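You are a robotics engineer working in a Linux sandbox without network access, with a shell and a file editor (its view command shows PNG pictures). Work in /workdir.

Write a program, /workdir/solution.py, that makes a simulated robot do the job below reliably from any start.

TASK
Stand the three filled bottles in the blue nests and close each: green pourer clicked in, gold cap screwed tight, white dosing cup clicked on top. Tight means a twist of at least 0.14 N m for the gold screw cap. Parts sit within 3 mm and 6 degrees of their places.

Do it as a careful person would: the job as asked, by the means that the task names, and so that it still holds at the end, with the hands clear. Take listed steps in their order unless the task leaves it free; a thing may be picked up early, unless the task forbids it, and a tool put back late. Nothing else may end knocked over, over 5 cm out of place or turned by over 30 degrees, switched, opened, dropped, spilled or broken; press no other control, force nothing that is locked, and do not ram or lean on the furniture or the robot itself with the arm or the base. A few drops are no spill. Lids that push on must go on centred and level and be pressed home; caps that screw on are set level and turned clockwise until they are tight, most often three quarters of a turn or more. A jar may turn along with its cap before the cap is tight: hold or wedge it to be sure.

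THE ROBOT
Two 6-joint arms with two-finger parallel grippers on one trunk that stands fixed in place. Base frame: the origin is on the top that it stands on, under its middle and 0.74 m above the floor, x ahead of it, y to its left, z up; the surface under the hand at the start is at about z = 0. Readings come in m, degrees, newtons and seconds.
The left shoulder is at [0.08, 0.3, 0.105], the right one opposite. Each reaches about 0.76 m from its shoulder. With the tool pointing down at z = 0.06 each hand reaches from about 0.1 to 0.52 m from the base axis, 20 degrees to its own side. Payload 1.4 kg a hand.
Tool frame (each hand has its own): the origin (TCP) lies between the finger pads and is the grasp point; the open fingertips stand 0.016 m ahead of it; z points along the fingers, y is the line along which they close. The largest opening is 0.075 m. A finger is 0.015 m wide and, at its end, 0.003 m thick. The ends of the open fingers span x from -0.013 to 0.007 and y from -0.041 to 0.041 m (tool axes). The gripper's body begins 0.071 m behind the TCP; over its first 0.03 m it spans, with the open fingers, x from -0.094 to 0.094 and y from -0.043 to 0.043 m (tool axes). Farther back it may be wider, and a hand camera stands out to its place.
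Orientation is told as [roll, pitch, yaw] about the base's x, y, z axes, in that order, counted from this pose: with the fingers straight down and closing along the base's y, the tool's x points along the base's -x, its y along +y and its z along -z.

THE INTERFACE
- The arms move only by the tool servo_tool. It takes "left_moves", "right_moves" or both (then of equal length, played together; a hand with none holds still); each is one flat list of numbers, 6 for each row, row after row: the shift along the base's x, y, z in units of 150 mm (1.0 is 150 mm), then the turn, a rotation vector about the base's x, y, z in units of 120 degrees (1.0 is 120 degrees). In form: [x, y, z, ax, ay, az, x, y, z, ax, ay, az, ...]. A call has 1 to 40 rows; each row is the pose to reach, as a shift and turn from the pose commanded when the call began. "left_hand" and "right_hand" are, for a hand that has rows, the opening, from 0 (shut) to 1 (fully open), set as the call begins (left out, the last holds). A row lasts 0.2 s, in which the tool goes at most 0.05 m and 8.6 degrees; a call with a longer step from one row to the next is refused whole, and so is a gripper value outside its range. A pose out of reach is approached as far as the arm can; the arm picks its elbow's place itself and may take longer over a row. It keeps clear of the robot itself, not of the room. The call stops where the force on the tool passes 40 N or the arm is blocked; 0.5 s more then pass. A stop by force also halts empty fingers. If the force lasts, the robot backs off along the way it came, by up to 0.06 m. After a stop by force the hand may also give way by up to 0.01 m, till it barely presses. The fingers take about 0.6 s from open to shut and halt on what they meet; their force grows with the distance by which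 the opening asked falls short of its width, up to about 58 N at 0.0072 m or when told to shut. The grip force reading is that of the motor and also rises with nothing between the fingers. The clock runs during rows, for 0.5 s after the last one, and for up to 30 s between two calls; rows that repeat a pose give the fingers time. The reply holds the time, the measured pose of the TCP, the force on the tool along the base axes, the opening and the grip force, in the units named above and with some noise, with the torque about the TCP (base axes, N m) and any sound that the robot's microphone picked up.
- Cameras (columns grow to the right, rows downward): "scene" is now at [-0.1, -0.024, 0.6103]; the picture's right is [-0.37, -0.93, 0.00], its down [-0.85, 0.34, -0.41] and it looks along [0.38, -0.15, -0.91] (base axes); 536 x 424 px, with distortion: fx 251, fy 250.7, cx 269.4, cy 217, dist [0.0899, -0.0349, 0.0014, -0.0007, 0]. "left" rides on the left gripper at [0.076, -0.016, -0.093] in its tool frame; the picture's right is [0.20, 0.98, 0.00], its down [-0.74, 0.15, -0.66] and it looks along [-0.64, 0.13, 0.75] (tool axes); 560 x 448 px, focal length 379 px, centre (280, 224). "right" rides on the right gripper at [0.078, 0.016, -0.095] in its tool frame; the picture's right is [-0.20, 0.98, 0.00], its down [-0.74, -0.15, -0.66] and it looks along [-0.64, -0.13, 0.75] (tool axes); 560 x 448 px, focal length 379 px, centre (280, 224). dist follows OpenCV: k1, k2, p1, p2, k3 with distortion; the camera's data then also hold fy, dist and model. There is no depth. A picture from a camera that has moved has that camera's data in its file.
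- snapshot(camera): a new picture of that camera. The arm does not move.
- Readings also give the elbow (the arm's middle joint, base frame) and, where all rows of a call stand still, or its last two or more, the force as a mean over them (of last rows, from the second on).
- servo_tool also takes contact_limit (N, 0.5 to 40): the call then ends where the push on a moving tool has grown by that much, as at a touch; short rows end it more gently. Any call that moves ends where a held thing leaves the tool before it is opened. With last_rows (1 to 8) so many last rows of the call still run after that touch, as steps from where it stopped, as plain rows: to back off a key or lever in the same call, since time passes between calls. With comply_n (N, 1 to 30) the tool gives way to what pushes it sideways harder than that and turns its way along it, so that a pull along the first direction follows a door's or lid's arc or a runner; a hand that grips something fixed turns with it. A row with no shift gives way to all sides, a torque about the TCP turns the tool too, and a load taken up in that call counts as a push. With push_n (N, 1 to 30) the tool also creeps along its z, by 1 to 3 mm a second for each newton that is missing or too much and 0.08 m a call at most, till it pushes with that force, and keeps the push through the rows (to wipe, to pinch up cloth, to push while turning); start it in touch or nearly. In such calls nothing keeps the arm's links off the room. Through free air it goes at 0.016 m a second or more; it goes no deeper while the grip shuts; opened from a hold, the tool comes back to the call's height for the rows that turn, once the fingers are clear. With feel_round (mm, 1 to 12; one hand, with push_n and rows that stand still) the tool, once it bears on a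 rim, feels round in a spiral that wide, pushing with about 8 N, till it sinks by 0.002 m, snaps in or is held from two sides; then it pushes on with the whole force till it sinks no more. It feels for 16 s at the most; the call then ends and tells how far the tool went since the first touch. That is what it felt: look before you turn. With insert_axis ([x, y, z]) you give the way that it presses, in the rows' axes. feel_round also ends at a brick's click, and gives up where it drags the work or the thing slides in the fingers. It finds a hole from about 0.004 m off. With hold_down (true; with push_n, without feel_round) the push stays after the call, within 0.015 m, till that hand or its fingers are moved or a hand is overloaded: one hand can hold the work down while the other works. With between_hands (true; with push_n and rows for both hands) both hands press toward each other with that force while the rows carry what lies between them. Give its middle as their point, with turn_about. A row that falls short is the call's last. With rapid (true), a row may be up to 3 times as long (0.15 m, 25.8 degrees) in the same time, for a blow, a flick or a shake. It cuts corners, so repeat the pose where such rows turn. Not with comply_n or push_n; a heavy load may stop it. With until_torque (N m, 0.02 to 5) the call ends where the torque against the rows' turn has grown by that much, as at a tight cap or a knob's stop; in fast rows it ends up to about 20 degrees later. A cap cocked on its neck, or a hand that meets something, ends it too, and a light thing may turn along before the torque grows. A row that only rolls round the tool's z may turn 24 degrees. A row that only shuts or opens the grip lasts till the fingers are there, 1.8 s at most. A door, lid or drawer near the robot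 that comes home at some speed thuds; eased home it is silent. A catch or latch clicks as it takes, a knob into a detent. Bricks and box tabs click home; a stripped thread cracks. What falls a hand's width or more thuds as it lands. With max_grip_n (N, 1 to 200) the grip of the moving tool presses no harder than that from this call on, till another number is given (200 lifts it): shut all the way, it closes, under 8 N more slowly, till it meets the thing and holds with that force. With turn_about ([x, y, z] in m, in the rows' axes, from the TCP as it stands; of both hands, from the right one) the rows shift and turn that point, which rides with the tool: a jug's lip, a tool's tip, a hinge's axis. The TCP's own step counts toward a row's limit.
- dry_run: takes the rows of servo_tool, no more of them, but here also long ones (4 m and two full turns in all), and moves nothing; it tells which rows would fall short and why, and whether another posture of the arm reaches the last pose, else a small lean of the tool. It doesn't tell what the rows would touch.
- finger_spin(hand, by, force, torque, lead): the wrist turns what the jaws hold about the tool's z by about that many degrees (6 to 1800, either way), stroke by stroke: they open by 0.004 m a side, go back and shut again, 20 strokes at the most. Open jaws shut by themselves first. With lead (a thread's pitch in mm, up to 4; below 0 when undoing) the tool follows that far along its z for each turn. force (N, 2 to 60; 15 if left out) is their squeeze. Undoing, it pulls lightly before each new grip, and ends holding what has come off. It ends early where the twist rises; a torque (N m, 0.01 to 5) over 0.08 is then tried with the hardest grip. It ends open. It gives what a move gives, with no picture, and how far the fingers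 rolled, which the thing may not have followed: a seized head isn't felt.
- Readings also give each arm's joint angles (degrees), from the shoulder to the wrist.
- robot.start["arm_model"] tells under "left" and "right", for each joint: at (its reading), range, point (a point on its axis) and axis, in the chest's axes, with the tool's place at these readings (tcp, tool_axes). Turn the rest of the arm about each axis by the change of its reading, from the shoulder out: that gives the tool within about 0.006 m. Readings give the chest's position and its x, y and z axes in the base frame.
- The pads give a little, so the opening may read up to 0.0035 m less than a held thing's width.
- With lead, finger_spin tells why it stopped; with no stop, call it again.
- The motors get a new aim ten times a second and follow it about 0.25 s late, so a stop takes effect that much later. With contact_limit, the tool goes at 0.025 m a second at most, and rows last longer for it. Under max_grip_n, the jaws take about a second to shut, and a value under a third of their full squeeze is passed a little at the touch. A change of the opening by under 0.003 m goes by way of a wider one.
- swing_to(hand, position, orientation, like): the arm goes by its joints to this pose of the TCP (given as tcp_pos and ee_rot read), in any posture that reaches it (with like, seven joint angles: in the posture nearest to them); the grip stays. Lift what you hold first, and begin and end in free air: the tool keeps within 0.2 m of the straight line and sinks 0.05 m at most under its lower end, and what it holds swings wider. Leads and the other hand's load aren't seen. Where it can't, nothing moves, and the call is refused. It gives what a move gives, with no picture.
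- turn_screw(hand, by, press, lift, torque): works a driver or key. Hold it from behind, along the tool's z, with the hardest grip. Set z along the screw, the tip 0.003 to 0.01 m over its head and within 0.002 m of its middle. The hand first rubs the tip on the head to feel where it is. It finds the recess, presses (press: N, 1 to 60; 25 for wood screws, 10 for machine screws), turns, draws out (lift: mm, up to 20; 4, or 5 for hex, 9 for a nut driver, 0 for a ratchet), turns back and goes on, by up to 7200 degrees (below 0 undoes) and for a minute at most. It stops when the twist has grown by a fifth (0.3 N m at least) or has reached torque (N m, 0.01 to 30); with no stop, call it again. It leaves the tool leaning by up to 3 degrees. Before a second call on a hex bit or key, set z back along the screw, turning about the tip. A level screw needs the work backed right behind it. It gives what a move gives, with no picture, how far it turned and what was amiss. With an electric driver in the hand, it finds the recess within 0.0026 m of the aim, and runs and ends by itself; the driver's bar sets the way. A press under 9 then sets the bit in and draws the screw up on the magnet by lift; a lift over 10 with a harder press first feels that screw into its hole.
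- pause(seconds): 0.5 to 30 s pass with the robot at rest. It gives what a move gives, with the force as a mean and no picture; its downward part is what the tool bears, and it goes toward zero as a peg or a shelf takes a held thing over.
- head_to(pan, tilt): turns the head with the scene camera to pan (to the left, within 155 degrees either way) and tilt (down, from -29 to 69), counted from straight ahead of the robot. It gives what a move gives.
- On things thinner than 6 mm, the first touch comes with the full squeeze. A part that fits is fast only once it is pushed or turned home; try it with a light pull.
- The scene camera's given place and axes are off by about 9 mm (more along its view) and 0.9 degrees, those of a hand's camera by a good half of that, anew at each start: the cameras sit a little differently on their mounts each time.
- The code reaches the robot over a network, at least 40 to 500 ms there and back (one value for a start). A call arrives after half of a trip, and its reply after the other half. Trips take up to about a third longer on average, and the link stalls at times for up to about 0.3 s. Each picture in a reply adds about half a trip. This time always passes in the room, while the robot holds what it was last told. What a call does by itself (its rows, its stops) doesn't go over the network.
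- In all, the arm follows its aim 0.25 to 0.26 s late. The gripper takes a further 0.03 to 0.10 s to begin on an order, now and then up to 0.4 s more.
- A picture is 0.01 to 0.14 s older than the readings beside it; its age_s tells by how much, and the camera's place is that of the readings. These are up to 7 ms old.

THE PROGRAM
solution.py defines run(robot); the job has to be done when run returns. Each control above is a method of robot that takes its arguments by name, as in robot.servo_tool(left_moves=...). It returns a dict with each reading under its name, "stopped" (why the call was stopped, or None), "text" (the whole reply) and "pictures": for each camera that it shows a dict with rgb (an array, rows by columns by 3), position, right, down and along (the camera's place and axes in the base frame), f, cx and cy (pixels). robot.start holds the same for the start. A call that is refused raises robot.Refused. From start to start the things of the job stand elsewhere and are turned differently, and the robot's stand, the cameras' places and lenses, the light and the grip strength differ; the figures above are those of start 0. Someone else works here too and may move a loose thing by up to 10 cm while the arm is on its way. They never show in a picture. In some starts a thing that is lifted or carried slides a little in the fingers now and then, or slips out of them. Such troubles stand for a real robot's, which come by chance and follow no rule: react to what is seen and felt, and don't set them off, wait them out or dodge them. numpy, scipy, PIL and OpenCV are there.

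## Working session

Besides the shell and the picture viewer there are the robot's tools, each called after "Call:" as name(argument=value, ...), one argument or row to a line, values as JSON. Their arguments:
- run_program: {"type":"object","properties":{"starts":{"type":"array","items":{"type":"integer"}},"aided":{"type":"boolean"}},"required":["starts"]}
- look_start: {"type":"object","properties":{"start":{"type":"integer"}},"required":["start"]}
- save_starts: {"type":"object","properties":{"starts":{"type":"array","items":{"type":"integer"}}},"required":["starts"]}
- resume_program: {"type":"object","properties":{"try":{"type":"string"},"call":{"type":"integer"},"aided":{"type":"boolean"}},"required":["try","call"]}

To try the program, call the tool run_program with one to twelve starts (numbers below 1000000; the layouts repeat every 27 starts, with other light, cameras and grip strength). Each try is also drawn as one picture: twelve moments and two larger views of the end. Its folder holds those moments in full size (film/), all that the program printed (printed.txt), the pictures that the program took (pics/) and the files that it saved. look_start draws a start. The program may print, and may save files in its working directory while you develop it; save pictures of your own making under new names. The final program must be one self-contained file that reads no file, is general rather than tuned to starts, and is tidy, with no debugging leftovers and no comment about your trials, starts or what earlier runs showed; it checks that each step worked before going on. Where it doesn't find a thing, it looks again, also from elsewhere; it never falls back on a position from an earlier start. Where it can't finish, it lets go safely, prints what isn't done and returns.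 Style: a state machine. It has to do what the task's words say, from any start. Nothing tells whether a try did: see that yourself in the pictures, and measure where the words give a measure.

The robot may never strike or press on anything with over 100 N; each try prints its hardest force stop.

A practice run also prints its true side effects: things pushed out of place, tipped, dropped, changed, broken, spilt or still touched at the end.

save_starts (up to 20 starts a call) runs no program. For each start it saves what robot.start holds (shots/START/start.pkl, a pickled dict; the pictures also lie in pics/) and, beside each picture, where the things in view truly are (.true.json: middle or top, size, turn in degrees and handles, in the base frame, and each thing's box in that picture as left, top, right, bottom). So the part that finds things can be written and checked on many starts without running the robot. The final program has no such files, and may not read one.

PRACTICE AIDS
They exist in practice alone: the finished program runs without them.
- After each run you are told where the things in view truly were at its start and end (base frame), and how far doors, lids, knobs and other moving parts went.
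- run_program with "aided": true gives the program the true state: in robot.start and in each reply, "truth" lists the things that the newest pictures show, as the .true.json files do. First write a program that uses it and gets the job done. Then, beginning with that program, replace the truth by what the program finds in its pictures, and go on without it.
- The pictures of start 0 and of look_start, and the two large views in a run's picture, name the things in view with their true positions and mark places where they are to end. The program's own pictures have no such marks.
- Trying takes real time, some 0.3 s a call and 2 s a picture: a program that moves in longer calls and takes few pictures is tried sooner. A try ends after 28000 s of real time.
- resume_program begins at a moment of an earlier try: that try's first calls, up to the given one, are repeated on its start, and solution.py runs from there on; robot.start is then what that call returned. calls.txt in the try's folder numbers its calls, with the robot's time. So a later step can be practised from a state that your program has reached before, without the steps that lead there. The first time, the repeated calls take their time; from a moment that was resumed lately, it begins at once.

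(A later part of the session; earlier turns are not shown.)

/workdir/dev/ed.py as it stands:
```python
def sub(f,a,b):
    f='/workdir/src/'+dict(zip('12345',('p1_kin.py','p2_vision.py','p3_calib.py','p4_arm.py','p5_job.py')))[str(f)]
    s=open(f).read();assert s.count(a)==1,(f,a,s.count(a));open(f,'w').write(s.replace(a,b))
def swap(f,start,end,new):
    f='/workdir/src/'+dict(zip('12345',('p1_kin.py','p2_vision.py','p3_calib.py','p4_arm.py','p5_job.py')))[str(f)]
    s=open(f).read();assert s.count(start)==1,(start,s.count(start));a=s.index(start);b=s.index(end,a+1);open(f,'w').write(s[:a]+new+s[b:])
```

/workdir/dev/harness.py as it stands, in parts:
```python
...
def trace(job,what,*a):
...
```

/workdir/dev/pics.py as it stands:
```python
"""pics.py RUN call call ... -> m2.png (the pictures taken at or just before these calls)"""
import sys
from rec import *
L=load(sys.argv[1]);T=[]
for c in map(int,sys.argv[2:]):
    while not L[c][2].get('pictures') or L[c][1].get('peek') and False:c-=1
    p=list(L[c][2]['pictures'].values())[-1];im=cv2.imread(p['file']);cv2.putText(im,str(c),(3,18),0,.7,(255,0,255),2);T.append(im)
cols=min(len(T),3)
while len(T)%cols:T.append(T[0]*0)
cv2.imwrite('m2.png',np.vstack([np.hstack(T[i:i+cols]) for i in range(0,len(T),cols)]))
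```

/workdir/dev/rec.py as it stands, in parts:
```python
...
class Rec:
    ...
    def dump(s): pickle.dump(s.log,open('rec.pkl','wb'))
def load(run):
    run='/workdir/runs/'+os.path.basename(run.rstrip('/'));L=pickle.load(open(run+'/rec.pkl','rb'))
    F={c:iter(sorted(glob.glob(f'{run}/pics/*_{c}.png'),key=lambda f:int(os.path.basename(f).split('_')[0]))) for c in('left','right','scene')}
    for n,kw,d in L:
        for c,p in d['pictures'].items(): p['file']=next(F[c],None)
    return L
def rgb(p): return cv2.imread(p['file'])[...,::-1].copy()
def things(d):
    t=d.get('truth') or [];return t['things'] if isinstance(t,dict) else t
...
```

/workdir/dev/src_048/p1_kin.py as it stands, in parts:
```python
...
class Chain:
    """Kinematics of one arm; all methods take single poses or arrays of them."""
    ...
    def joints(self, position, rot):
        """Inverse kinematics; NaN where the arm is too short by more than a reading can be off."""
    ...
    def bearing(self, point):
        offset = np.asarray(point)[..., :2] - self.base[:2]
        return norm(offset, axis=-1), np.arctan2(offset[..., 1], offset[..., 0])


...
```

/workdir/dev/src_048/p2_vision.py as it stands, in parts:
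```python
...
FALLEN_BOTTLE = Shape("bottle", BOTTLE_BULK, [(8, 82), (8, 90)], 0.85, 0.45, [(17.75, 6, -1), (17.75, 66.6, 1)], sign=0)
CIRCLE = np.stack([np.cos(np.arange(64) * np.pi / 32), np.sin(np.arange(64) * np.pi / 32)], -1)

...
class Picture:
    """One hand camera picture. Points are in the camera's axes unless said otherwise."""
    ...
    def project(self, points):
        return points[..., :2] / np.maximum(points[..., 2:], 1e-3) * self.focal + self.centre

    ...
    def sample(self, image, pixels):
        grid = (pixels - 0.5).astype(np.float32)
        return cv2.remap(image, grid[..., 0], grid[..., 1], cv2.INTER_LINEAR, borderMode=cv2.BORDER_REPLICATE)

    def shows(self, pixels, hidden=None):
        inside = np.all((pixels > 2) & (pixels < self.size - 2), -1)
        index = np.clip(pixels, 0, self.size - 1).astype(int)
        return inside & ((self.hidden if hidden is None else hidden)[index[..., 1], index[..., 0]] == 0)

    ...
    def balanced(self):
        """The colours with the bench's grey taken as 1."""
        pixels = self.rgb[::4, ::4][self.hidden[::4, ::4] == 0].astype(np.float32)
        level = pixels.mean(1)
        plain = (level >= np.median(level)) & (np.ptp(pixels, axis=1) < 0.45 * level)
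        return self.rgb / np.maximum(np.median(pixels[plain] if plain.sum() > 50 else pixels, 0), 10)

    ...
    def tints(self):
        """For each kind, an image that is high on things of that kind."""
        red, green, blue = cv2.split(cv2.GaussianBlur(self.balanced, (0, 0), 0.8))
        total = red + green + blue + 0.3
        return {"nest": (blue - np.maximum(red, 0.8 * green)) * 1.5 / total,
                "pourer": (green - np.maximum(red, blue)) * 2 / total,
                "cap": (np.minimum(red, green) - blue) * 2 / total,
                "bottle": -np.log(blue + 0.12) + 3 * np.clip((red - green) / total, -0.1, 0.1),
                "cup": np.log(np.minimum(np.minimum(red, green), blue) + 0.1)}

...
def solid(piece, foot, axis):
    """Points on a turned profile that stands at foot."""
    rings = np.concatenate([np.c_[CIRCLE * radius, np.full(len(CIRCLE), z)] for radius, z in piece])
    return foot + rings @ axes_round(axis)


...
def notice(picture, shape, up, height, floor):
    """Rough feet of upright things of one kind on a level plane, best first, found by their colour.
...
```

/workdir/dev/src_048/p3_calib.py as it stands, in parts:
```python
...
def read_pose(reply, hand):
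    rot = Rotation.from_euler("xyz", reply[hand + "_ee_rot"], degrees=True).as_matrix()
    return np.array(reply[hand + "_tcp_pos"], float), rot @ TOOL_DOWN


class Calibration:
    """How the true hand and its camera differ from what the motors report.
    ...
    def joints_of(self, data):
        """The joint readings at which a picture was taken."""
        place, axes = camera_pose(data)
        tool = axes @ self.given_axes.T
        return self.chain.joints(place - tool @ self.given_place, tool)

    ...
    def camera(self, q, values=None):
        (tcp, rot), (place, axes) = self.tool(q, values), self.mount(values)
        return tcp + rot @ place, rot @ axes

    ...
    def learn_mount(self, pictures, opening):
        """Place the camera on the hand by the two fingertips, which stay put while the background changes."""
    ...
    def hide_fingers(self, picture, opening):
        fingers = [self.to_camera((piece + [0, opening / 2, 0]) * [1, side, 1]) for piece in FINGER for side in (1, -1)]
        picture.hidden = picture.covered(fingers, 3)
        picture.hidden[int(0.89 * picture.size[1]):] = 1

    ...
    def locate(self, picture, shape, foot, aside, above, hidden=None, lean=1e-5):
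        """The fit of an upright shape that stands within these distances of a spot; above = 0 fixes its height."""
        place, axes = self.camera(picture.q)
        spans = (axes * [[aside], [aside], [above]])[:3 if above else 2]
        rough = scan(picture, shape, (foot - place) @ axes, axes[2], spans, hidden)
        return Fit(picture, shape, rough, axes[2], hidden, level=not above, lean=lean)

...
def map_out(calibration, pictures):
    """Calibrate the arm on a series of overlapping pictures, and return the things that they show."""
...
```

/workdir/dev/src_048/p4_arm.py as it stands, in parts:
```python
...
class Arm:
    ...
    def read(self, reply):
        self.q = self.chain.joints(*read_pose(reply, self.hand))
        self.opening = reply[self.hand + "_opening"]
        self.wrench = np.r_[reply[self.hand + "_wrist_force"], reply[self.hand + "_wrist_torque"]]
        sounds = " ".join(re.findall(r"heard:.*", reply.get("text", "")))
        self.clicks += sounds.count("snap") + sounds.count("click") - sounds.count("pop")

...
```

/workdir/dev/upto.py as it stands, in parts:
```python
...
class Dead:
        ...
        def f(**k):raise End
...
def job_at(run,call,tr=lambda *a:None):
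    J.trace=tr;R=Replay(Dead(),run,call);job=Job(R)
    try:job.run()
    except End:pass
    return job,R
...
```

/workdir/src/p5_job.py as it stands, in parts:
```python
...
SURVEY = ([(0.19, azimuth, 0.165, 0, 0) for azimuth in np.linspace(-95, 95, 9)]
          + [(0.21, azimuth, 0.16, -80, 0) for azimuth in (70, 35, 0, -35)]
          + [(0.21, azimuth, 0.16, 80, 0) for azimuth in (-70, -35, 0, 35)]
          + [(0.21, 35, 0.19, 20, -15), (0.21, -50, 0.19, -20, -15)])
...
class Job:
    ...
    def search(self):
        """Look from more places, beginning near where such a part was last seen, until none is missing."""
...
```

```bash
cd /workdir && python dev/summ.py 048
```

```text
048_start168 [search] B B B Pww^ P P Cs4TsTsTs Cs4TsTsTs Cs4TsTsTs Dww^ Dw D turn [540, 540, 540] net clicks 6
048_start170  B B B P P P Cs4TsTsTs Css[rec]sssTsTsTs Cs4TsTsTs D Dww^ D turn [540, 540, 541] net clicks 6
     !! tighten: a pose is out of reach
048_start171  B B B P Pw P CsssTsTsTs CsssTsTsTs CsssTsTsTs Dw Dww^ww^w Dw turn [541, 540, 539] net clicks 6
048_start173 [search] B B B(-30) P P P CsssTsTssTsTsTs CwsssTsTssTsTssTsTsTs Cs4TsTsTs Dw D Dw turn [540, 541, 540] net clicks 6
048_start175 [search] B B B P P P Cs4TsTsTs Cws4TsTsTs Cs4TsTsTs Dw D Dw turn [541, 540, 541] net clicks 6
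048_start177 [search] B B B[rec] B(-30) P P P Cs7TsTssTsTsTs Cs8TsTsTs[search] CsssTsTssTsTsTs Dw Dw D turn [542, 541, 540] net clicks 6
     !! pick: a pose is out of reach
048_start178  B B B P P P Css[rec]sssTsTsTs Cs4TsTsTs Cws4TsTsTs Dw D D turn [540, 540, 539] net clicks 6
     !! tighten: a pose is out of reach
048_start183  B[rec][rec][search] B B B P P P CsssTsTsTs CsssTssTsTsTs CsssTsTssTsTsTs D D Dw turn [540, 540, 540] net clicks 6
     !! pick: stopped in row 10 (right hand): the held thing left the tool; the commanded pose is now the measured one
     !! recover: the bottle has left the hand
048_start184 [search] B B B(-20) P P P Cs4TsTsTs Cww^s4TsTsTs CsssTsTsTs D D D turn [540, 540, 540] net clicks 6
048_start185  B[search] B B[search] P P P Cs4TsTssTsTsTs[search] Cs4TsTsTs Cs4TsTsTs D D D turn [540, 539, 540] net clicks 6
048_start187 [search] B B B P P[poke] P[search] turn  net clicks 3
     !! Not done: nest 1 lacks its screw cap, dosing cup; nest 2 lacks its screw cap, dosing cup; nest 3 lacks its screw cap, dosing cup
048_start190 [search] B B B P Pw P(-10)ww^ Cs4TsTsTs CsssTsTssTsTsTs CsssTsTsTs Dw Dw Dw turn [540, 540, 539] net clicks 6
```

```bash
cd /workdir && grep "==" runs/048_start187/trace.txt | cut -c1-150 | sed -n '1,5p;$p' && grep "==" runs/048_start187/trace.txt | tail -6 | cut -c1-150; cat dev/upto.py; cat dev/rec.py; ls runs/048_start187/pics | head -20
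```

```text
   0     0 == survey  tcp[ 397.9 -296.2  120.4] bottle0 pourer0 cap0 cup0
  44    65 == choose  tcp[ 200.5 -462.6  190.7] bottle3 pourer3 cap1 cup3
  44    65 == search bottle tcp[ 200.5 -462.6  190.7] bottle3 pourer3 cap1 cup3
  52    78 == approach bottle tcp[  15.6 -466.   161.8] bottle3 pourer3 cap1 cup3
  57    83 == pick bottle tcp[ 123.4 -537.1  127.1] bottle3 pourer3 cap1 cup3
 428   498 == withdraw  tcp[  15.4 -465.   161.2] bottle0 pourer0 cap0 cup3
 262   341 == insert pourer tcp[ 160.1 -150.2  142.6] bottle0 pourer0 cap2 cup3
 274   354 == inspect pourer tcp[ 160.7 -151.   121.7] bottle0 pourer0 cap2 cup3
 276   355 == choose pourer tcp[ 160.4 -150.9  137.3] bottle0 pourer0 cap2 cup3
 276   355 == search screw cap tcp[ 160.4 -150.9  137.3] bottle0 pourer0 cap2 cup3
 428   498 == choose screw cap tcp[  15.4 -465.   161.2] bottle0 pourer0 cap0 cup3
 428   498 == withdraw  tcp[  15.4 -465.   161.2] bottle0 pourer0 cap0 cup3
"""job_at(run, call): the Job object as it stood after that call of a recorded run (offline replay)."""
import sys;sys.path[:0]=['/workdir/dev','/workdir/src']
import p5_job as J
from p5_job import *
from rec import *
np.set_printoptions(precision=2,suppress=True,linewidth=170)
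class End(BaseException):pass
class Dead:
    class Refused(Exception):pass
    def __getattr__(s,n):
        def f(**k):raise End
        return f
def job_at(run,call,tr=lambda *a:None):
    J.trace=tr;R=Replay(Dead(),run,call);job=Job(R)
    try:job.run()
    except End:pass
    return job,R
def draw(fits,name='m2.png',k=2):
    T=[]
    for f in fits:
        im=cv2.resize(f.picture.rgb[...,::-1].copy(),None,fx=k,fy=k)
        for p in f.picture.project(outline(f.picture,f.shape,f.foot,f.axis)[0]):cv2.circle(im,tuple(int(x*k) for x in p),1,(0,255,255),-1)
        c=(f.picture.project(f.middle)*k).astype(int);x=int(np.clip(c[0]-250,0,im.shape[1]-500));y=int(np.clip(c[1]-350,0,im.shape[0]-600));T.append(im[y:y+600,x:x+500])
    cv2.imwrite(name,np.hstack(T))
"""Practice-only recorder: wraps the robot, logs calls and replies (pictures stay in pics/)."""
import pickle,copy,json,glob,os,cv2,numpy as np
def strip(d):
    d=dict(d);d['pictures']={c:{k:v for k,v in p.items() if k!='rgb'} for c,p in d.get('pictures',{}).items()};return d
class Rec:
    def __init__(s,robot): s._r=robot;s.start=robot.start;s.Refused=robot.Refused;s.log=[('start',{},strip(robot.start))]
    def __getattr__(s,n):
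        def f(**kw):
            try: d=getattr(s._r,n)(**kw)
            except s.Refused as e: s.log.append((n,kw,dict(refused=str(e),pictures={})));raise
            s.log.append((n,kw,strip(d)));return d
        return f
    def dump(s): pickle.dump(s.log,open('rec.pkl','wb'))
def load(run):
    run='/workdir/runs/'+os.path.basename(run.rstrip('/'));L=pickle.load(open(run+'/rec.pkl','rb'))
    F={c:iter(sorted(glob.glob(f'{run}/pics/*_{c}.png'),key=lambda f:int(os.path.basename(f).split('_')[0]))) for c in('left','right','scene')}
    for n,kw,d in L:
        for c,p in d['pictures'].items(): p['file']=next(F[c],None)
    return L
def rgb(p): return cv2.imread(p['file'])[...,::-1].copy()
def things(d):
    t=d.get('truth') or [];return t['things'] if isinstance(t,dict) else t
class Replay(Rec):
    """Answers the first calls from a recorded run, then goes on with the live robot."""
    def __init__(s,robot,run,upto):
        s._r=robot;s.Refused=robot.Refused;s.old=load(run)[:upto+1];s.log=[s.old[0]];s.start=s.full(s.old[0][2]);s.worst=0
    def full(s,d):
        d=dict(d);d['pictures']={c:dict(p,rgb=rgb(p)) for c,p in d['pictures'].items()};return d
    def __getattr__(s,n):
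        live=Rec.__getattr__(s,n)
        def f(**kw):
            if len(s.log)>=len(s.old):return live(**kw)
            m,k,d=s.old[len(s.log)];assert m==n,(len(s.log),m,n)
            for key in kw:
                if key.endswith('moves') and (len(kw[key])!=len(k[key]) or np.abs(np.array(kw[key])-k[key]).max()>.01):print('replay differs at',len(s.log))
            s.log.append((m,k,d))
            if 'refused' in d:raise s.Refused(d['refused'])
            return s.full(d)
        return f
000_left.json
000_left.png
000_right.json
000_right.png
000_scene.json
000_scene.png
010_right.json
010_right.png
013_right.json
013_right.png
015_right.json
015_right.png
017_right.json
017_right.png
020_right.json
020_right.png
022_right.json
022_right.png
024_right.json
024_right.png
```

```bash
cd /workdir/dev && export OMP_NUM_THREADS=1 && cat > c187.py <<'E'
from upto import *
job,R=job_at('048_start187',44)
pickle.dump(job.calibration,open('cal187.pkl','wb'))
L=load('048_start187');cal=job.calibration;T=[]
for i,(n,kw,d) in enumerate(L):
    if n=='snapshot' and not kw.get('peek'):
        caps=[t for t in things(d) if 'gold' in t['name']]
        if not caps:continue
        data=dict(d['pictures']['right']);data['rgb']=rgb(data);p=Picture(data);p.q=cal.joints_of(data);cal.hide_fingers(p,.075)
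        place,axes=cal.camera(p.q);sh=SHAPES['cap'];o=''
        nots=[place+axes@f for f in notice(p,sh,axes[2],place[2],sh.floor)]
        for t in caps:
            foot=np.r_[t['centre'][:2],.004];f=cal.locate(p,sh,foot,.012,0)
            ins=p.project(solid(sh.core*[.8,1],f.foot,f.axis));ins=ins[p.shows(ins)]
            tint=np.median(p.sample(p.tints['cap'],ins[None])) if len(ins)>8 else np.nan
            o+=f" | m{f.match:.2f} s{f.seen:.2f} tint{tint:.3f} noticed {any(norm(x-f.foot@axes.T-place)<.012 for x in nots)}"
        print(i,o);T.append(i)
E
python c187.py | head -30
```

```text
8  | m0.00 s0.00 tintnan noticed False | m0.00 s0.00 tintnan noticed False | m0.00 s0.00 tintnan noticed False
10  | m0.00 s0.00 tintnan noticed False | m0.00 s0.00 tintnan noticed False | m0.00 s0.00 tintnan noticed False
12  | m0.00 s0.00 tintnan noticed False | m0.00 s0.00 tintnan noticed False | m0.00 s0.00 tintnan noticed False
14  | m0.00 s0.00 tintnan noticed False | m0.00 s0.00 tintnan noticed False | m0.00 s0.00 tintnan noticed False
16  | m0.00 s0.00 tintnan noticed False | m0.00 s0.00 tintnan noticed False | m0.00 s0.00 tintnan noticed False
18  | m0.00 s0.24 tint-0.078 noticed False | m0.00 s0.00 tintnan noticed False | m0.00 s0.00 tintnan noticed False
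20  | m0.00 s0.51 tint0.000 noticed True | m0.00 s0.12 tintnan noticed False | m0.00 s0.00 tintnan noticed False
22  | m0.00 s1.00 tint-0.001 noticed True | m0.00 s1.00 tint-0.002 noticed True | m0.00 s1.00 tint-0.002 noticed True
24  | m0.00 s1.00 tint0.008 noticed True | m0.88 s1.00 tint0.013 noticed True | m0.00 s0.29 tint-0.022 noticed False
26  | m0.00 s1.00 tint0.000 noticed True | m0.00 s1.00 tint0.000 noticed True | m0.00 s0.24 tint-0.039 noticed False
28  | m0.00 s0.00 tintnan noticed False | m0.00 s0.00 tintnan noticed False | m0.00 s0.00 tintnan noticed False
30  | m0.00 s0.00 tintnan noticed False | m0.00 s0.00 tintnan noticed False | m0.00 s0.00 tintnan noticed False
32  | m0.00 s0.00 tintnan noticed False | m0.00 s0.00 tintnan noticed False | m0.00 s0.00 tintnan noticed False
34  | m0.00 s0.00 tintnan noticed False | m0.00 s0.00 tintnan noticed False | m0.00 s0.00 tintnan noticed False
36  | m0.00 s0.00 tintnan noticed False | m0.00 s0.00 tintnan noticed False | m0.00 s0.00 tintnan noticed False
38  | m0.00 s0.00 tintnan noticed False | m0.00 s0.21 tintnan noticed False | m0.00 s0.46 tint-0.011 noticed True
40  | m0.00 s1.00 tint0.000 noticed True | m0.00 s1.00 tint0.001 noticed True | m0.00 s1.00 tint0.001 noticed True
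42  | m0.00 s1.00 tint-0.000 noticed True | m0.00 s1.00 tint-0.000 noticed True | m0.00 s1.00 tint-0.002 noticed True
44  | m0.00 s0.00 tintnan noticed False | m0.00 s0.00 tintnan noticed False | m0.00 s0.00 tintnan noticed False
48  | m0.00 s0.00 tintnan noticed False | m0.00 s0.00 tintnan noticed False | m0.00 s0.00 tintnan noticed False
52  | m0.00 s0.00 tintnan noticed False | m0.00 s0.00 tintnan noticed False | m0.00 s0.00 tintnan noticed False
57  | m0.00 s0.00 tintnan noticed False | m0.00 s0.00 tintnan noticed False | m0.00 s0.00 tintnan noticed False
59  | m0.00 s0.00 tintnan noticed False | m0.00 s0.00 tintnan noticed False | m0.00 s0.00 tintnan noticed False
64  | m0.00 s0.00 tintnan noticed False | m0.00 s0.00 tintnan noticed False | m0.00 s0.00 tintnan noticed False
66  | m0.00 s0.00 tintnan noticed False | m0.00 s0.00 tintnan noticed False | m0.00 s0.00 tintnan noticed False
72  | m0.00 s0.00 tintnan noticed False | m0.00 s0.00 tintnan noticed False | m0.00 s0.00 tintnan noticed False
75  | m0.00 s0.00 tintnan noticed False | m0.00 s0.00 tintnan noticed False | m0.00 s0.00 tintnan noticed False
87  | m0.00 s0.00 tintnan noticed False | m0.00 s0.00 tintnan noticed False | m0.00 s0.00 tintnan noticed False
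91  | m0.00 s0.00 tintnan noticed False | m0.00 s0.00 tintnan noticed False | m0.00 s0.00 tintnan noticed False
93  | m0.00 s0.00 tintnan noticed False | m0.00 s0.00 tintnan noticed False | m0.00 s0.00 tintnan noticed FalseException ignored on flushing sys.stdout:
BrokenPipeError: [Errno 32] Broken pipe
```

```bash
cd /workdir/dev && python pics.py /workdir/runs/048_start187 22 24 40
```

```text
(no output)
```

View /workdir/dev/m2.png

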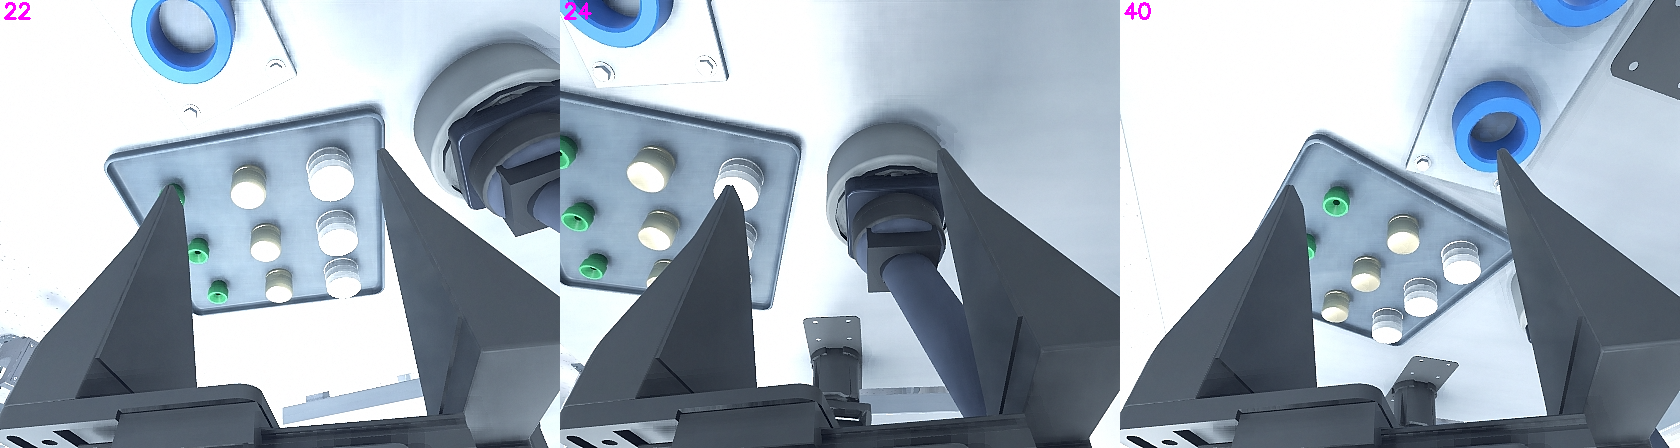

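```bash
cd /workdir/dev && export OMP_NUM_THREADS=1 && cat > bench.py <<'E'
"""bench.py TAG RUNPREFIX...: redo the surveys offline; fits per true thing, false things, tint margins."""
import sys,re,glob,os
from upto import *
import p3_calib;p3_calib.trace=lambda *a:None
from multiprocessing import Pool
W=dict(bottle='filled amber',pourer='pourer',cap='gold',cup='dosing')
def survey(run):
    L=load(run);end=int(re.search(r'(\d+) +\d+ == choose',open(run+'/trace.txt').read())[1])
    S=[(kw,d) for n,kw,d in L[:end+1] if n=='snapshot'][-len(SURVEY):];hand=S[0][0]['camera']
    cal=Calibration(Chain(hand),hand,L[0][2]);P=[]
    for kw,d in S:
        data=dict(d['pictures'][hand]);data['rgb']=rgb(data);p=Picture(data);p.q=cal.joints_of(data);P.append(p)
    cal.learn_mount(P,.075)
    for p in P:cal.hide_fingers(p,.075)
    truth={}
    for kw,d in S:
        for t in things(d):
            for k,w in W.items():
                if w in t['name']:truth[(k,*t['centre'][:2])]=1
    return cal,P,list(truth),map_out(cal,P)
def one(run):
    cal,P,truth,T=survey(run);got={k:[] for k in W};used=set()
    for k,x,y in truth:
        near=[t for t in T if t.kind==k and norm(t.foot[:2]-[x,y])<.02];used|=set(map(id,near));got[k].append(max([len(t.fits) for t in near],default=0))
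    false=[(t.kind,len(t.fits)) for t in T if id(t) not in used and t.kind!='nest'];nests=sorted(len(t.fits) for t in T if t.kind=='nest')
    clip=np.mean([np.mean(p.rgb.min(2)[p.hidden==0]>=250) for p in P]);level=np.median([np.median(p.rgb[p.hidden==0],0) for p in P],0)
    m={k:np.median([f.match for t in T if t.kind==k for f in t.fits] or [0]) for k in list(W)+['nest']}
    return os.path.basename(run),dict(got=got,false=false,nests=nests,clip=clip,level=level,m=m,values=cal.values)
if __name__=='__main__':
    runs=[r for a in sys.argv[2:] for r in sorted(glob.glob(f'/workdir/runs/{a}*')) if os.path.exists(r+'/trace.txt') and things(load(r)[0][2])]
    with Pool(2) as pool:R=dict(pool.map(one,runs,1))
    pickle.dump(R,open(f'bench_{sys.argv[1]}.pkl','wb'))
E
cat > bshow.py <<'E'
import pickle,sys,numpy as np
B=[pickle.load(open(f'bench_{t}.pkl','rb')) for t in sys.argv[2:]];n=int(sys.argv[1])
for b in B:
    print({k:(sum(sum(r['got'][k]) for r in b.values()),sum(g<2 for r in b.values() for g in r['got'][k])) for k in('bottle','pourer','cap','cup')},'nest',sum(sum(r['nests'][-3:]) for r in b.values()),'extra',sum(len(r['nests'][:-3]) for r in b.values()),'false',sum(len(r['false']) for r in b.values()),'confirmed false',[(k,f) for k,r in b.items() for f in r['false'] if f[1]>1],len(b))
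def line(k,r):return f"{k} clip{r['clip']:.2f} lvl{r['level'].astype(int)} "+' '.join(f"{kk[:3]}{sum(g)}/{min(g,default=0)}({r['m'][kk]:.2f})" for kk,g in r['got'].items())+f" n{r['nests']} {r['false']}"
for k in sorted(B[0],key=lambda k:-B[0][k]['clip'])[:n]+sorted(B[0],key=lambda k:B[0][k]['level'].mean())[:n//2]:
    for b in B:
        if k in b:print(line(k,b[k]))
E
time python bench.py old 036 038 040 041 048 && python bshow.py 10 old
```

```text
{'bottle': (574, 41), 'pourer': (859, 10), 'cap': (1007, 12), 'cup': (1031, 13)} nest 677 extra 2 false 32 confirmed false [('036_start119', ('pourer', 6)), ('036_start119', ('pourer', 5)), ('036_start119', ('pourer', 3)), ('036_start119', ('cap', 6)), ('036_start119', ('cap', 6)), ('036_start119', ('cap', 5)), ('036_start119', ('cup', 8)), ('036_start119', ('cup', 4)), ('036_start119', ('cup', 4)), ('040_start146', ('pourer', 6)), ('040_start146', ('pourer', 5)), ('040_start146', ('cap', 6)), ('040_start146', ('cap', 4)), ('040_start146', ('cup', 9)), ('040_start146', ('cup', 3)), ('040_start146', ('cup', 5)), ('041_start146', ('pourer', 6)), ('041_start146', ('pourer', 5)), ('041_start146', ('cap', 4)), ('041_start146', ('cup', 3)), ('041_start146', ('cup', 5)), ('048_start173', ('pourer', 5)), ('048_start173', ('pourer', 3)), ('048_start173', ('cap', 5)), ('048_start173', ('cup', 8)), ('048_start173', ('cup', 4)), ('048_start173', ('cup', 2)), ('048_start173', ('cap', 5))] 60
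048_start187 clip0.42 lvl[245 254 254] bot14/1(0.99) pou18/5(1.00) cap2/0(0.89) cup12/4(0.98) n[3, 3, 4] []
048_start183 clip0.02 lvl[196 204 216] bot9/2(1.00) pou15/4(1.00) cap21/6(0.87) cup22/7(0.99) n[4, 4, 5] []
040_start132 clip0.02 lvl[179 185 196] bot7/1(0.98) pou12/3(1.00) cap16/5(0.82) cup21/6(0.98) n[3, 4, 6] []
041_start132 clip0.02 lvl[179 186 196] bot7/1(0.98) pou12/3(1.00) cap16/5(0.81) cup20/6(0.98) n[3, 3, 5] []
048_start168 clip0.01 lvl[173 184 200] bot8/1(0.99) pou22/6(1.00) cap20/6(0.90) cup23/7(1.00) n[3, 4, 5] []
048_start173 clip0.01 lvl[178 193 200] bot6/1(0.98) pou5/0(1.00) cap6/0(0.81) cup0/0(0.98) n[3, 4, 5] [('pourer', 5), ('pourer', 3), ('cap', 5), ('cup', 8), ('cup', 4), ('cup', 2), ('cap', 5)]
036_start110 clip0.00 lvl[174 184 197] bot7/1(1.00) pou14/4(1.00) cap18/5(0.86) cup20/6(0.99) n[3, 3, 4] []
038_start125 clip0.00 lvl[174 182 195] bot7/1(1.00) pou12/3(1.00) cap13/2(0.85) cup22/5(0.98) n[3, 5, 5] []
038_start124 clip0.00 lvl[184 191 195] bot10/2(1.00) pou18/5(1.00) cap21/6(0.86) cup21/6(0.99) n[2, 3, 5] []
048_start175 clip0.00 lvl[171 180 190] bot11/1(1.00) pou12/2(1.00) cap20/5(0.86) cup19/5(0.99) n[2, 4, 4] []
036_start109 clip0.00 lvl[124 132 138] bot16/3(0.99) pou9/3(1.00) cap12/3(0.91) cup9/1(0.96) n[4, 4, 6] []
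040_start136 clip0.00 lvl[129 142 156] bot17/4(1.00) pou9/3(1.00) cap13/4(0.87) cup11/2(0.91) n[4, 5, 7] []
041_start136 clip0.00 lvl[129 142 156] bot16/3(0.98) pou9/3(1.00) cap13/4(0.86) cup8/1(0.96) n[4, 5, 6] []
038_start130 clip0.00 lvl[134 148 165] bot8/1(0.97) pou15/2(1.00) cap20/5(0.87) cup21/7(0.99) n[2, 4, 6] []
036_start114 clip0.00 lvl[134 150 167] bot8/1(0.99) pou22/6(1.00) cap20/6(0.97) cup22/6(1.00) n[3, 4, 6] []
real	4m13.770s
user	7m52.074s
sys	0m14.917s
```

```bash
cd /workdir/dev && export OMP_NUM_THREADS=1 && cat > expo.py <<'E'
"""exposure, cast, blur and grain of the hand cameras' start pictures"""
import glob,cv2,numpy as np,re,sys
rows={}
for f in sorted(glob.glob('/workdir/runs/*/pics/000_left.png')+glob.glob('/workdir/shots/*/pics/000_left.png')):
    n=int(re.search(r'(?:start|shots/)(\d+)/',f)[1])
    for h in('left','right'):
        if (n,h) in rows:continue
        im=cv2.imread(f.replace('_left','_'+h))[...,::-1].astype(np.float32);top=im[:150].reshape(-1,3);g=im.mean(2)
        lvl=np.percentile(top,60,axis=0);fing=g[330:390,60:120]
        grain=1.48*np.median(np.abs(fing-cv2.GaussianBlur(fing,(0,0),2)))
        e=np.abs(cv2.Sobel(g,cv2.CV_32F,1,0,ksize=3))[200:330];e2=np.abs(cv2.Sobel(cv2.GaussianBlur(g,(0,0),2),cv2.CV_32F,1,0,ksize=3))[200:330]
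        rows[n,h]=np.r_[lvl.mean(),np.mean(top.min(1)>=250),lvl[2]/lvl[0],lvl[1]/np.sqrt(lvl[0]*lvl[2]),grain,np.median(e.max(1)/e2.max(1)),np.median(fing)]
K=list(rows);A=np.array([rows[k] for k in K]);print(len(K))
for j,name in enumerate('level clip b/r green grain sharp finger'.split()):
    o=np.argsort(A[:,j]);s=lambda i:f'{K[i][0]}{K[i][1][0]}:{A[i,j]:.2f}'
    print(name,'median %.2f'%np.median(A[:,j]),'| low',*map(s,o[:7]),'| high',*map(s,o[::-1][:7]))
E
python expo.py; python - <<'E'
from bench import *
for run in('048_start173','048_start170','048_start168'):
    cal,P,truth,T=survey('/workdir/runs/'+run);o=[]
    for k,x,y in truth:
        t=min([t for t in T if t.kind==k],key=lambda t:norm(t.foot[:2]-[x,y]));(r,a),(r0,a0)=cal.chain.bearing(t.foot),cal.chain.bearing([x,y]);o.append((r0,deg(a0),(r-r0)*1e3,deg(a-a0)))
    print(run,deg(cal.values[:6]));print(np.array(o)[[0,1,2,3,7,11]].T)
E
```

```text
220
level median 179.83 | low 175r:128.00 150l:134.33 13r:136.00 80l:136.67 171l:139.67 56l:141.67 162l:143.00 | high 187r:252.00 162r:239.33 20r:237.33 80r:225.33 183r:221.33 41r:219.33 110r:219.00
clip median 0.00 | low 0l:0.00 0r:0.00 15l:0.00 15r:0.00 25l:0.00 25r:0.00 1l:0.00 | high 187r:0.25 162r:0.25 20r:0.24 57r:0.05 88r:0.04 96r:0.01 118r:0.01
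b/r median 1.13 | low 2r:0.93 16l:0.95 20l:0.98 170l:0.99 103l:0.99 8r:1.00 15r:1.00 | high 185l:1.32 121r:1.29 85l:1.29 175r:1.28 56l:1.28 85r:1.28 13r:1.28
green median 1.00 | low 20l:0.97 170l:0.97 103l:0.97 62r:0.98 15l:0.98 131r:0.98 16l:0.98 | high 13r:1.10 175r:1.09 57r:1.07 48r:1.03 123l:1.03 80r:1.03 173l:1.03
grain median 0.87 | low 175l:0.66 9l:0.66 166l:0.67 171l:0.67 128l:0.69 133l:0.70 8r:0.70 | high 165l:1.25 185l:1.25 57l:1.23 118l:1.22 157l:1.20 187r:1.18 168r:1.17
sharp median 2.76 | low 146l:2.03 116r:2.05 150l:2.12 117l:2.12 0l:2.13 25l:2.18 51r:2.19 | high 62r:3.32 4l:3.27 23l:3.26 190r:3.23 96l:3.23 131r:3.22 184r:3.21
finger median 59.67 | low 8r:35.33 133r:36.33 25r:38.67 133l:40.67 70r:41.00 58r:41.67 62r:41.67 | high 22l:97.00 41r:88.67 20r:87.00 110r:86.67 55r:82.33 44l:82.17 162r:82.00
048_start173 [ 0.    0.36  0.39  2.95 -2.22  2.37]
[[  0.28   0.37   0.21   0.21   0.3    0.39]
 [ 56.42  83.24 104.1  -82.84 -80.44 -79.03]
 [ -9.67   2.06   3.38   2.51   1.87   0.32]
 [  1.03   1.     3.07  -5.21  -3.89  -3.23]]
048_start170 [-0.   -0.   -0.28  0.17 -2.15 -1.33]
[[  0.21   0.37   0.34   0.33   0.38   0.46]
 [-99.74 -55.   -30.76  50.49  62.1   70.41]
 [  2.56   1.16   0.15  -1.1   -0.2    0.4 ]
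 [ -1.3   -1.19  -1.07  -0.92  -0.87  -0.92]]
048_start168 [-0.   -0.08 -0.38 -2.45  0.28 -1.23]
[[  0.39   0.46   0.27   0.23   0.3    0.38]
 [ 69.03  82.68  79.81 -64.76 -51.58 -43.52]
 [  6.66  10.88   3.91   5.2    6.62   6.69]
 [ -1.43  -1.36  -2.31   2.12   1.6    1.09]]
```

```bash
cd /workdir/dev && export OMP_NUM_THREADS=1 && python - <<'E'
from bench import *
for run in('048_start173','048_start170','048_start168','041_start146','048_start183'):
    L=load(run);s=L[0][2];m=s['arm_model']['right'];j=m['joints'] if 'joints' in m else m
    print(run,s.get('chest position'),s.get('chest axes'),str(j)[:200])
    print('   tcp',s['right_tcp_pos'],'q',deg(Chain('right').joints(*read_pose(s,'right'))),s['right_joint angles'])
cal,P,truth,T=survey('/workdir/runs/048_start173')
print(cal.values[:13]*57.3,cal.values[13:]*1e3)
for k,x,y in truth:
    t=min([t for t in T if t.kind==k],key=lambda t:norm(t.foot[:2]-[x,y]));print(k,x,y,(t.foot[:2]-[x,y])*1e3,len(t.fits))
for t in T:
    if t.kind=='nest':print(t.foot*1e3,len(t.fits))
E
```

```text
048_start173 [0.0001, 0.0001, 0.1049] [[1.0, 0.0, 0.0], [0.0, 1.0, 0.0], [0.0, 0.0, 1.0]] {'at': [11.23, 4.77, 0.0, 100.12, 75.98, 89.58, 11.44], 'range': [[-148.0, 173.0], [-88.0, 118.0], [0.0, 0.0], [2.0, 175.0], [-88.0, 88.0], [2.0, 178.0], [-118.0, 118.0]], 'point': [[0.06, -0.3, -0.04
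   tcp [0.3008, -0.2421, 0.1236] q [ 11.25   4.76  10.13 -14.06   0.37 -11.45] [11.2, 4.8, 0.0, 100.1, 76.0, 89.6, 11.4]
048_start170 [-0.0001, -0.0001, 0.1051] [[1.0, 0.0, 0.0], [0.0, 1.0, 0.0], [0.0, 0.0, 1.0]] {'at': [0.36, 26.53, 0.0, 73.28, 81.84, 89.63, 0.42], 'range': [[-148.0, 173.0], [-88.0, 118.0], [0.0, 0.0], [2.0, 175.0], [-88.0, 88.0], [2.0, 178.0], [-118.0, 118.0]], 'point': [[0.06, -0.3, -0.0409
   tcp [0.3987, -0.2965, 0.1197] q [  0.33  26.49 -16.66  -8.23   0.41  -0.43] [0.4, 26.5, 0.0, 73.3, 81.8, 89.6, 0.4]
048_start168 [0.0001, -0.0, 0.1051] [[1.0, 0.0, 0.0], [0.0, 1.0, 0.0], [0.0, 0.0, 1.0]] {'at': [-78.67, 17.8, 0.0, 84.66, 76.95, 90.91, -78.44], 'range': [[-148.0, 173.0], [-88.0, 118.0], [0.0, 0.0], [2.0, 175.0], [-88.0, 88.0], [2.0, 178.0], [-118.0, 118.0]], 'point': [[0.06, -0.3, -0.0
   tcp [0.0832, -0.6488, 0.1223] q [-78.66  17.77  -5.24 -13.15  -0.94  78.47] [-78.7, 17.8, 0.0, 84.7, 76.9, 90.9, -78.4]
041_start146 [-0.0001, -0.0001, 0.1049] [[1.0, 0.0, 0.0], [0.0, 1.0, 0.0], [0.0, 0.0, 1.0]] {'at': [11.23, 4.82, 0.0, 100.06, 76.0, 89.57, 11.44], 'range': [[-148.0, 173.0], [-88.0, 118.0], [0.0, 0.0], [2.0, 175.0], [-88.0, 88.0], [2.0, 178.0], [-118.0, 118.0]], 'point': [[0.06, -0.3, -0.040
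   tcp [0.3008, -0.2421, 0.1234] q [ 11.25   4.77  10.18 -14.1    0.37 -11.45] [11.2, 4.8, 0.0, 100.1, 76.0, 89.6, 11.4]
048_start183 [0.0002, 0.0001, 0.105] [[1.0, 0.0, 0.0], [0.0, 1.0, 0.0], [0.0, 0.0, 1.0]] {'at': [-79.12, 1.0, 0.0, 104.45, 74.84, 90.54, -78.7], 'range': [[-148.0, 173.0], [-88.0, 118.0], [0.0, 0.0], [2.0, 175.0], [-88.0, 88.0], [2.0, 178.0], [-118.0, 118.0]], 'point': [[0.06, -0.3, -0.04
   tcp [0.0666, -0.5706, 0.1215] q [-79.09   1.04  14.48 -15.2   -0.55  78.69] [-79.1, 1.0, 0.0, 104.5, 74.8, 90.5, -78.7]
[ 0.    0.36  0.39  2.95 -2.22  2.37 -0.65  0.05  0.1  -0.94 -0.12  0.11 -0.34] [-3.04  1.11  1.15 -0.17]
bottle 0.214 -0.068 [-9.4  -5.42] 4
bottle 0.103 0.063 [-6.14  2.74] 1
bottle 0.008 -0.093 [-12.     0.15] 1
pourer 0.086 -0.507 [-18.82  -4.01] 5
cap 0.143 -0.54 [-19.09  -4.72] 6
cup 0.2 -0.572 [-19.63  -6.21] 8
pourer 0.053 -0.564 [-20.05  -4.11] 5
cap 0.11 -0.597 [-20.07  -4.57] 5
cup 0.167 -0.63 [-20.82  -5.19] 4
pourer 0.02 -0.621 [-21.94  -4.35] 3
cap 0.077 -0.654 [-21.02  -4.53] 5
cup 0.135 -0.687 [-21.9   -3.94] 2
[ 182.75 -155.08    0.32] 5
[ 180.57 -255.61    0.04] 4
[ 179.36 -355.86   -0.34] 3
```

```bash
cd /workdir/dev && export OMP_NUM_THREADS=1 && sed -i 's/\[x,y\])<.02\]/[x,y])<.03]/' bench.py && python - <<'E'
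from ed import *
sub(2,'''        """The colours with the bench's grey taken as 1."""
        pixels = self.rgb[::4, ::4][self.hidden[::4, ::4] == 0].astype(np.float32)
''','''        """The colours with the bench's grey, where it isn't burnt out, taken as 1."""
        pixels = self.rgb[::4, ::4][self.hidden[::4, ::4] == 0].astype(np.float32)
        pixels = pixels[pixels.max(1) <= max(BURNT, np.percentile(pixels.max(1), 10))]
''')
sub(2,'''                "cap": (np.minimum(red, green) - blue) * 2 / total,
''','''                "cap": np.where(self.rgb.min(2) > BURNT, np.float32(0.02), (np.minimum(red, green) - blue) * 2 / total),
''')
sub(2,'''CIRCLE = np.stack(''','''BURNT = 248  # pixels brighter than this have lost their colour; a cap's top often is
CIRCLE = np.stack(''')
E
python c187.py | grep -v "s0.00.*s0.00.*s0.00" | head -14; python bench.py new 048_start187 048_start183 046_start162 040_start132 048_start168 && python bench.py o2 046_start162;  python bshow.py 5 new old
```

```text
18  | m0.00 s0.24 tint-0.001 noticed False | m0.00 s0.00 tintnan noticed False | m0.00 s0.00 tintnan noticed False
20  | m0.83 s0.53 tint0.020 noticed True | m0.00 s0.12 tintnan noticed False | m0.00 s0.00 tintnan noticed False
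22  | m0.90 s1.00 tint0.020 noticed True | m0.83 s1.00 tint0.020 noticed True | m0.78 s1.00 tint0.024 noticed True
24  | m0.90 s1.00 tint0.020 noticed True | m0.88 s1.00 tint0.051 noticed True | m0.69 s0.29 tint0.035 noticed False
26  | m0.90 s1.00 tint0.020 noticed True | m0.85 s1.00 tint0.020 noticed True | m0.75 s0.24 tint0.060 noticed False
38  | m0.00 s0.00 tintnan noticed False | m0.00 s0.26 tintnan noticed False | m0.80 s0.46 tint0.031 noticed True
40  | m0.90 s1.00 tint0.035 noticed True | m0.84 s1.00 tint0.058 noticed True | m0.90 s1.00 tint0.059 noticed True
42  | m0.83 s1.00 tint0.037 noticed True | m0.83 s1.00 tint0.058 noticed True | m0.81 s1.00 tint0.061 noticed True
140  | m0.00 s0.23 tintnan noticed False | m0.00 s0.00 tintnan noticed False | m0.00 s0.00 tintnan noticed False
143  | m0.00 s0.11 tintnan noticed False | m0.00 s0.00 tintnan noticed False | m0.00 s0.00 tintnan noticed False
148  | m0.00 s0.29 tint-0.027 noticed False | m0.00 s0.00 tintnan noticed False | m0.00 s0.00 tintnan noticed False
153  | m0.00 s0.16 tintnan noticed False | m0.00 s0.00 tintnan noticed False | m0.00 s0.00 tintnan noticed False
169  | m0.00 s0.10 tintnan noticed False | m0.00 s0.00 tintnan noticed False | m0.00 s0.00 tintnan noticed False
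175  | m0.93 s0.81 tint0.020 noticed False | m0.79 s1.00 tint0.020 noticed True | m0.71 s0.49 tint0.076 noticed True
{'bottle': (43, 4), 'pourer': (90, 0), 'cap': (93, 0), 'cup': (98, 0)} nest 55 extra 0 false 1 confirmed false [] 5
{'bottle': (574, 41), 'pourer': (859, 10), 'cap': (1007, 12), 'cup': (1031, 13)} nest 677 extra 2 false 32 confirmed false [('036_start119', ('pourer', 6)), ('036_start119', ('pourer', 5)), ('036_start119', ('pourer', 3)), ('036_start119', ('cap', 6)), ('036_start119', ('cap', 6)), ('036_start119', ('cap', 5)), ('036_start119', ('cup', 8)), ('036_start119', ('cup', 4)), ('036_start119', ('cup', 4)), ('040_start146', ('pourer', 6)), ('040_start146', ('pourer', 5)), ('040_start146', ('cap', 6)), ('040_start146', ('cap', 4)), ('040_start146', ('cup', 9)), ('040_start146', ('cup', 3)), ('040_start146', ('cup', 5)), ('041_start146', ('pourer', 6)), ('041_start146', ('pourer', 5)), ('041_start146', ('cap', 4)), ('041_start146', ('cup', 3)), ('041_start146', ('cup', 5)), ('048_start173', ('pourer', 5)), ('048_start173', ('pourer', 3)), ('048_start173', ('cap', 5)), ('048_start173', ('cup', 8)), ('048_start173', ('cup', 4)), ('048_start173', ('cup', 2)), ('048_start173', ('cap', 5))] 60
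048_start187 clip0.42 lvl[245 254 254] bot14/1(1.00) pou18/5(1.00) cap14/3(0.87) cup12/4(0.98) n[1, 2, 2] []
048_start187 clip0.42 lvl[245 254 254] bot14/1(0.99) pou18/5(1.00) cap2/0(0.89) cup12/4(0.98) n[3, 3, 4] []
046_start162 clip0.10 lvl[198 207 218] bot5/1(1.00) pou23/7(1.00) cap21/5(0.91) cup20/4(1.00) n[3, 4, 5] [('cup', 1)]
048_start183 clip0.02 lvl[196 204 216] bot9/2(1.00) pou15/4(1.00) cap21/6(0.87) cup22/7(0.99) n[4, 4, 5] []
048_start183 clip0.02 lvl[196 204 216] bot9/2(1.00) pou15/4(1.00) cap21/6(0.87) cup22/7(0.99) n[4, 4, 5] []
040_start132 clip0.02 lvl[179 185 196] bot7/1(0.98) pou12/3(1.00) cap17/5(0.81) cup21/6(0.98) n[3, 4, 6] []
040_start132 clip0.02 lvl[179 185 196] bot7/1(0.98) pou12/3(1.00) cap16/5(0.82) cup21/6(0.98) n[3, 4, 6] []
048_start168 clip0.01 lvl[173 184 200] bot8/1(0.99) pou22/6(1.00) cap20/6(0.90) cup23/7(1.00) n[3, 4, 5] []
048_start168 clip0.01 lvl[173 184 200] bot8/1(0.99) pou22/6(1.00) cap20/6(0.90) cup23/7(1.00) n[3, 4, 5] []
048_start168 clip0.01 lvl[173 184 200] bot8/1(0.99) pou22/6(1.00) cap20/6(0.90) cup23/7(1.00) n[3, 4, 5] []
048_start168 clip0.01 lvl[173 184 200] bot8/1(0.99) pou22/6(1.00) cap20/6(0.90) cup23/7(1.00) n[3, 4, 5] []
040_start132 clip0.02 lvl[179 185 196] bot7/1(0.98) pou12/3(1.00) cap17/5(0.81) cup21/6(0.98) n[3, 4, 6] []
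040_start132 clip0.02 lvl[179 185 196] bot7/1(0.98) pou12/3(1.00) cap16/5(0.82) cup21/6(0.98) n[3, 4, 6] []
```

```bash
cd /workdir/dev && export OMP_NUM_THREADS=1 && cat > n187.py <<'E'
from bench import *
cal,P,truth,T=survey('/workdir/runs/'+sys.argv[1]);sh=SHAPES['nest']
for i,p in enumerate(P):
    place,axes=cal.camera(p.q);nots=[place+axes@f for f in notice(p,sh,axes[2],place[2],sh.floor)];o=''
    for t in [t for t in T if t.kind=='nest']:
        keep=sh.tint;sh.tint=-9;f=cal.locate(p,sh,t.foot,.006,0);sh.tint=keep
        if f.seen>.4:
            ins=p.project(solid(sh.core*[.8,1],f.foot,f.axis));ins=ins[p.shows(ins)]
            o+=f" | m{f.match:.2f} s{f.seen:.2f} tint{np.median(p.sample(p.tints['nest'],ins[None])):.3f} rgb{np.median(p.sample(p.rgb,ins[None])[0],0)} noticed {any(norm(x-t.foot)<.015 for x in nots)}"
    if o:print(i,(p.rgb/np.maximum(p.balanced,1e-6)).reshape(-1,3).max(0),o)
E
python n187.py 048_start187; python n187.py 048_start170
```

```text
6 [175. 200. 221.]  | m0.99 s0.62 tint0.199 rgb[105. 188. 255.] noticed True
7 [175. 201. 224.]  | m0.94 s0.65 tint0.108 rgb[138.5 225.  255. ] noticed True
9 [170. 195. 216.]  | m1.00 s1.00 tint0.248 rgb[ 92. 171. 255.] noticed True | m1.00 s1.00 tint0.169 rgb[111.5 201.  255. ] noticed True
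10 [193. 213. 232.]  | m1.00 s1.00 tint0.168 rgb[120.5 204.  255. ] noticed True | m0.98 s1.00 tint0.200 rgb[102. 193. 255.] noticed False
11 [204. 222. 240.]  | m1.00 s1.00 tint0.219 rgb[ 92. 187. 255.] noticed True
12 [205. 224. 240.]  | m0.99 s0.69 tint0.195 rgb[ 95. 199. 255.] noticed True
13 [202. 217. 233.]  | m0.99 s0.85 tint0.157 rgb[135. 211. 255.] noticed True
14 [199. 217. 235.]  | m1.00 s0.60 tint0.115 rgb[145. 228. 255.] noticed True | m1.00 s0.53 tint0.125 rgb[133.5 224.  255. ] noticed False
15 [196. 214. 231.]  | m1.00 s0.77 tint0.201 rgb[ 97. 195. 255.] noticed True | m0.96 s1.00 tint0.232 rgb[ 92. 183. 255.] noticed True
16 [198. 214. 231.]  | m0.98 s0.89 tint0.276 rgb[ 81. 167. 255.] noticed False
6 [179. 194. 210.]  | m1.00 s0.55 tint0.278 rgb[ 68. 126. 198.] noticed True
7 [187. 202. 217.]  | m0.90 s0.72 tint0.253 rgb[ 83.5 145.  215. ] noticed True
8 [187. 204. 221.]  | m1.00 s0.50 tint0.236 rgb[102. 177. 252.] noticed True
9 [162. 177. 194.]  | m0.99 s1.00 tint0.304 rgb[ 57.  112.5 187. ] noticed True | m1.00 s1.00 tint0.269 rgb[ 73. 136. 208.] noticed True | m1.00 s0.45 tint0.235 rgb[ 91.5 154.  222. ] noticed False
10 [196. 211. 227.]  | m0.98 s1.00 tint0.294 rgb[ 73. 149. 235.] noticed True | m1.00 s1.00 tint0.277 rgb[ 83. 151. 232.] noticed True
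11 [168. 181. 196.]  | m0.99 s1.00 tint0.304 rgb[ 58. 126. 203.] noticed True
12 [171. 186. 204.]  | m0.97 s0.65 tint0.290 rgb[ 66. 145. 228.] noticed True
13 [195. 211. 229.]  | m0.91 s0.74 tint0.236 rgb[ 98.5 161.  232. ] noticed True
14 [199. 214. 230.]  | m0.99 s0.60 tint0.234 rgb[101. 165. 235.] noticed True
15 [201. 214. 230.]  | m1.00 s0.71 tint0.279 rgb[ 67. 143. 218.] noticed True | m0.98 s1.00 tint0.285 rgb[ 68.  139.  216.5] noticed True
16 [205. 220. 236.]  | m0.99 s0.87 tint0.310 rgb[ 60.  128.  209.5] noticed True
```

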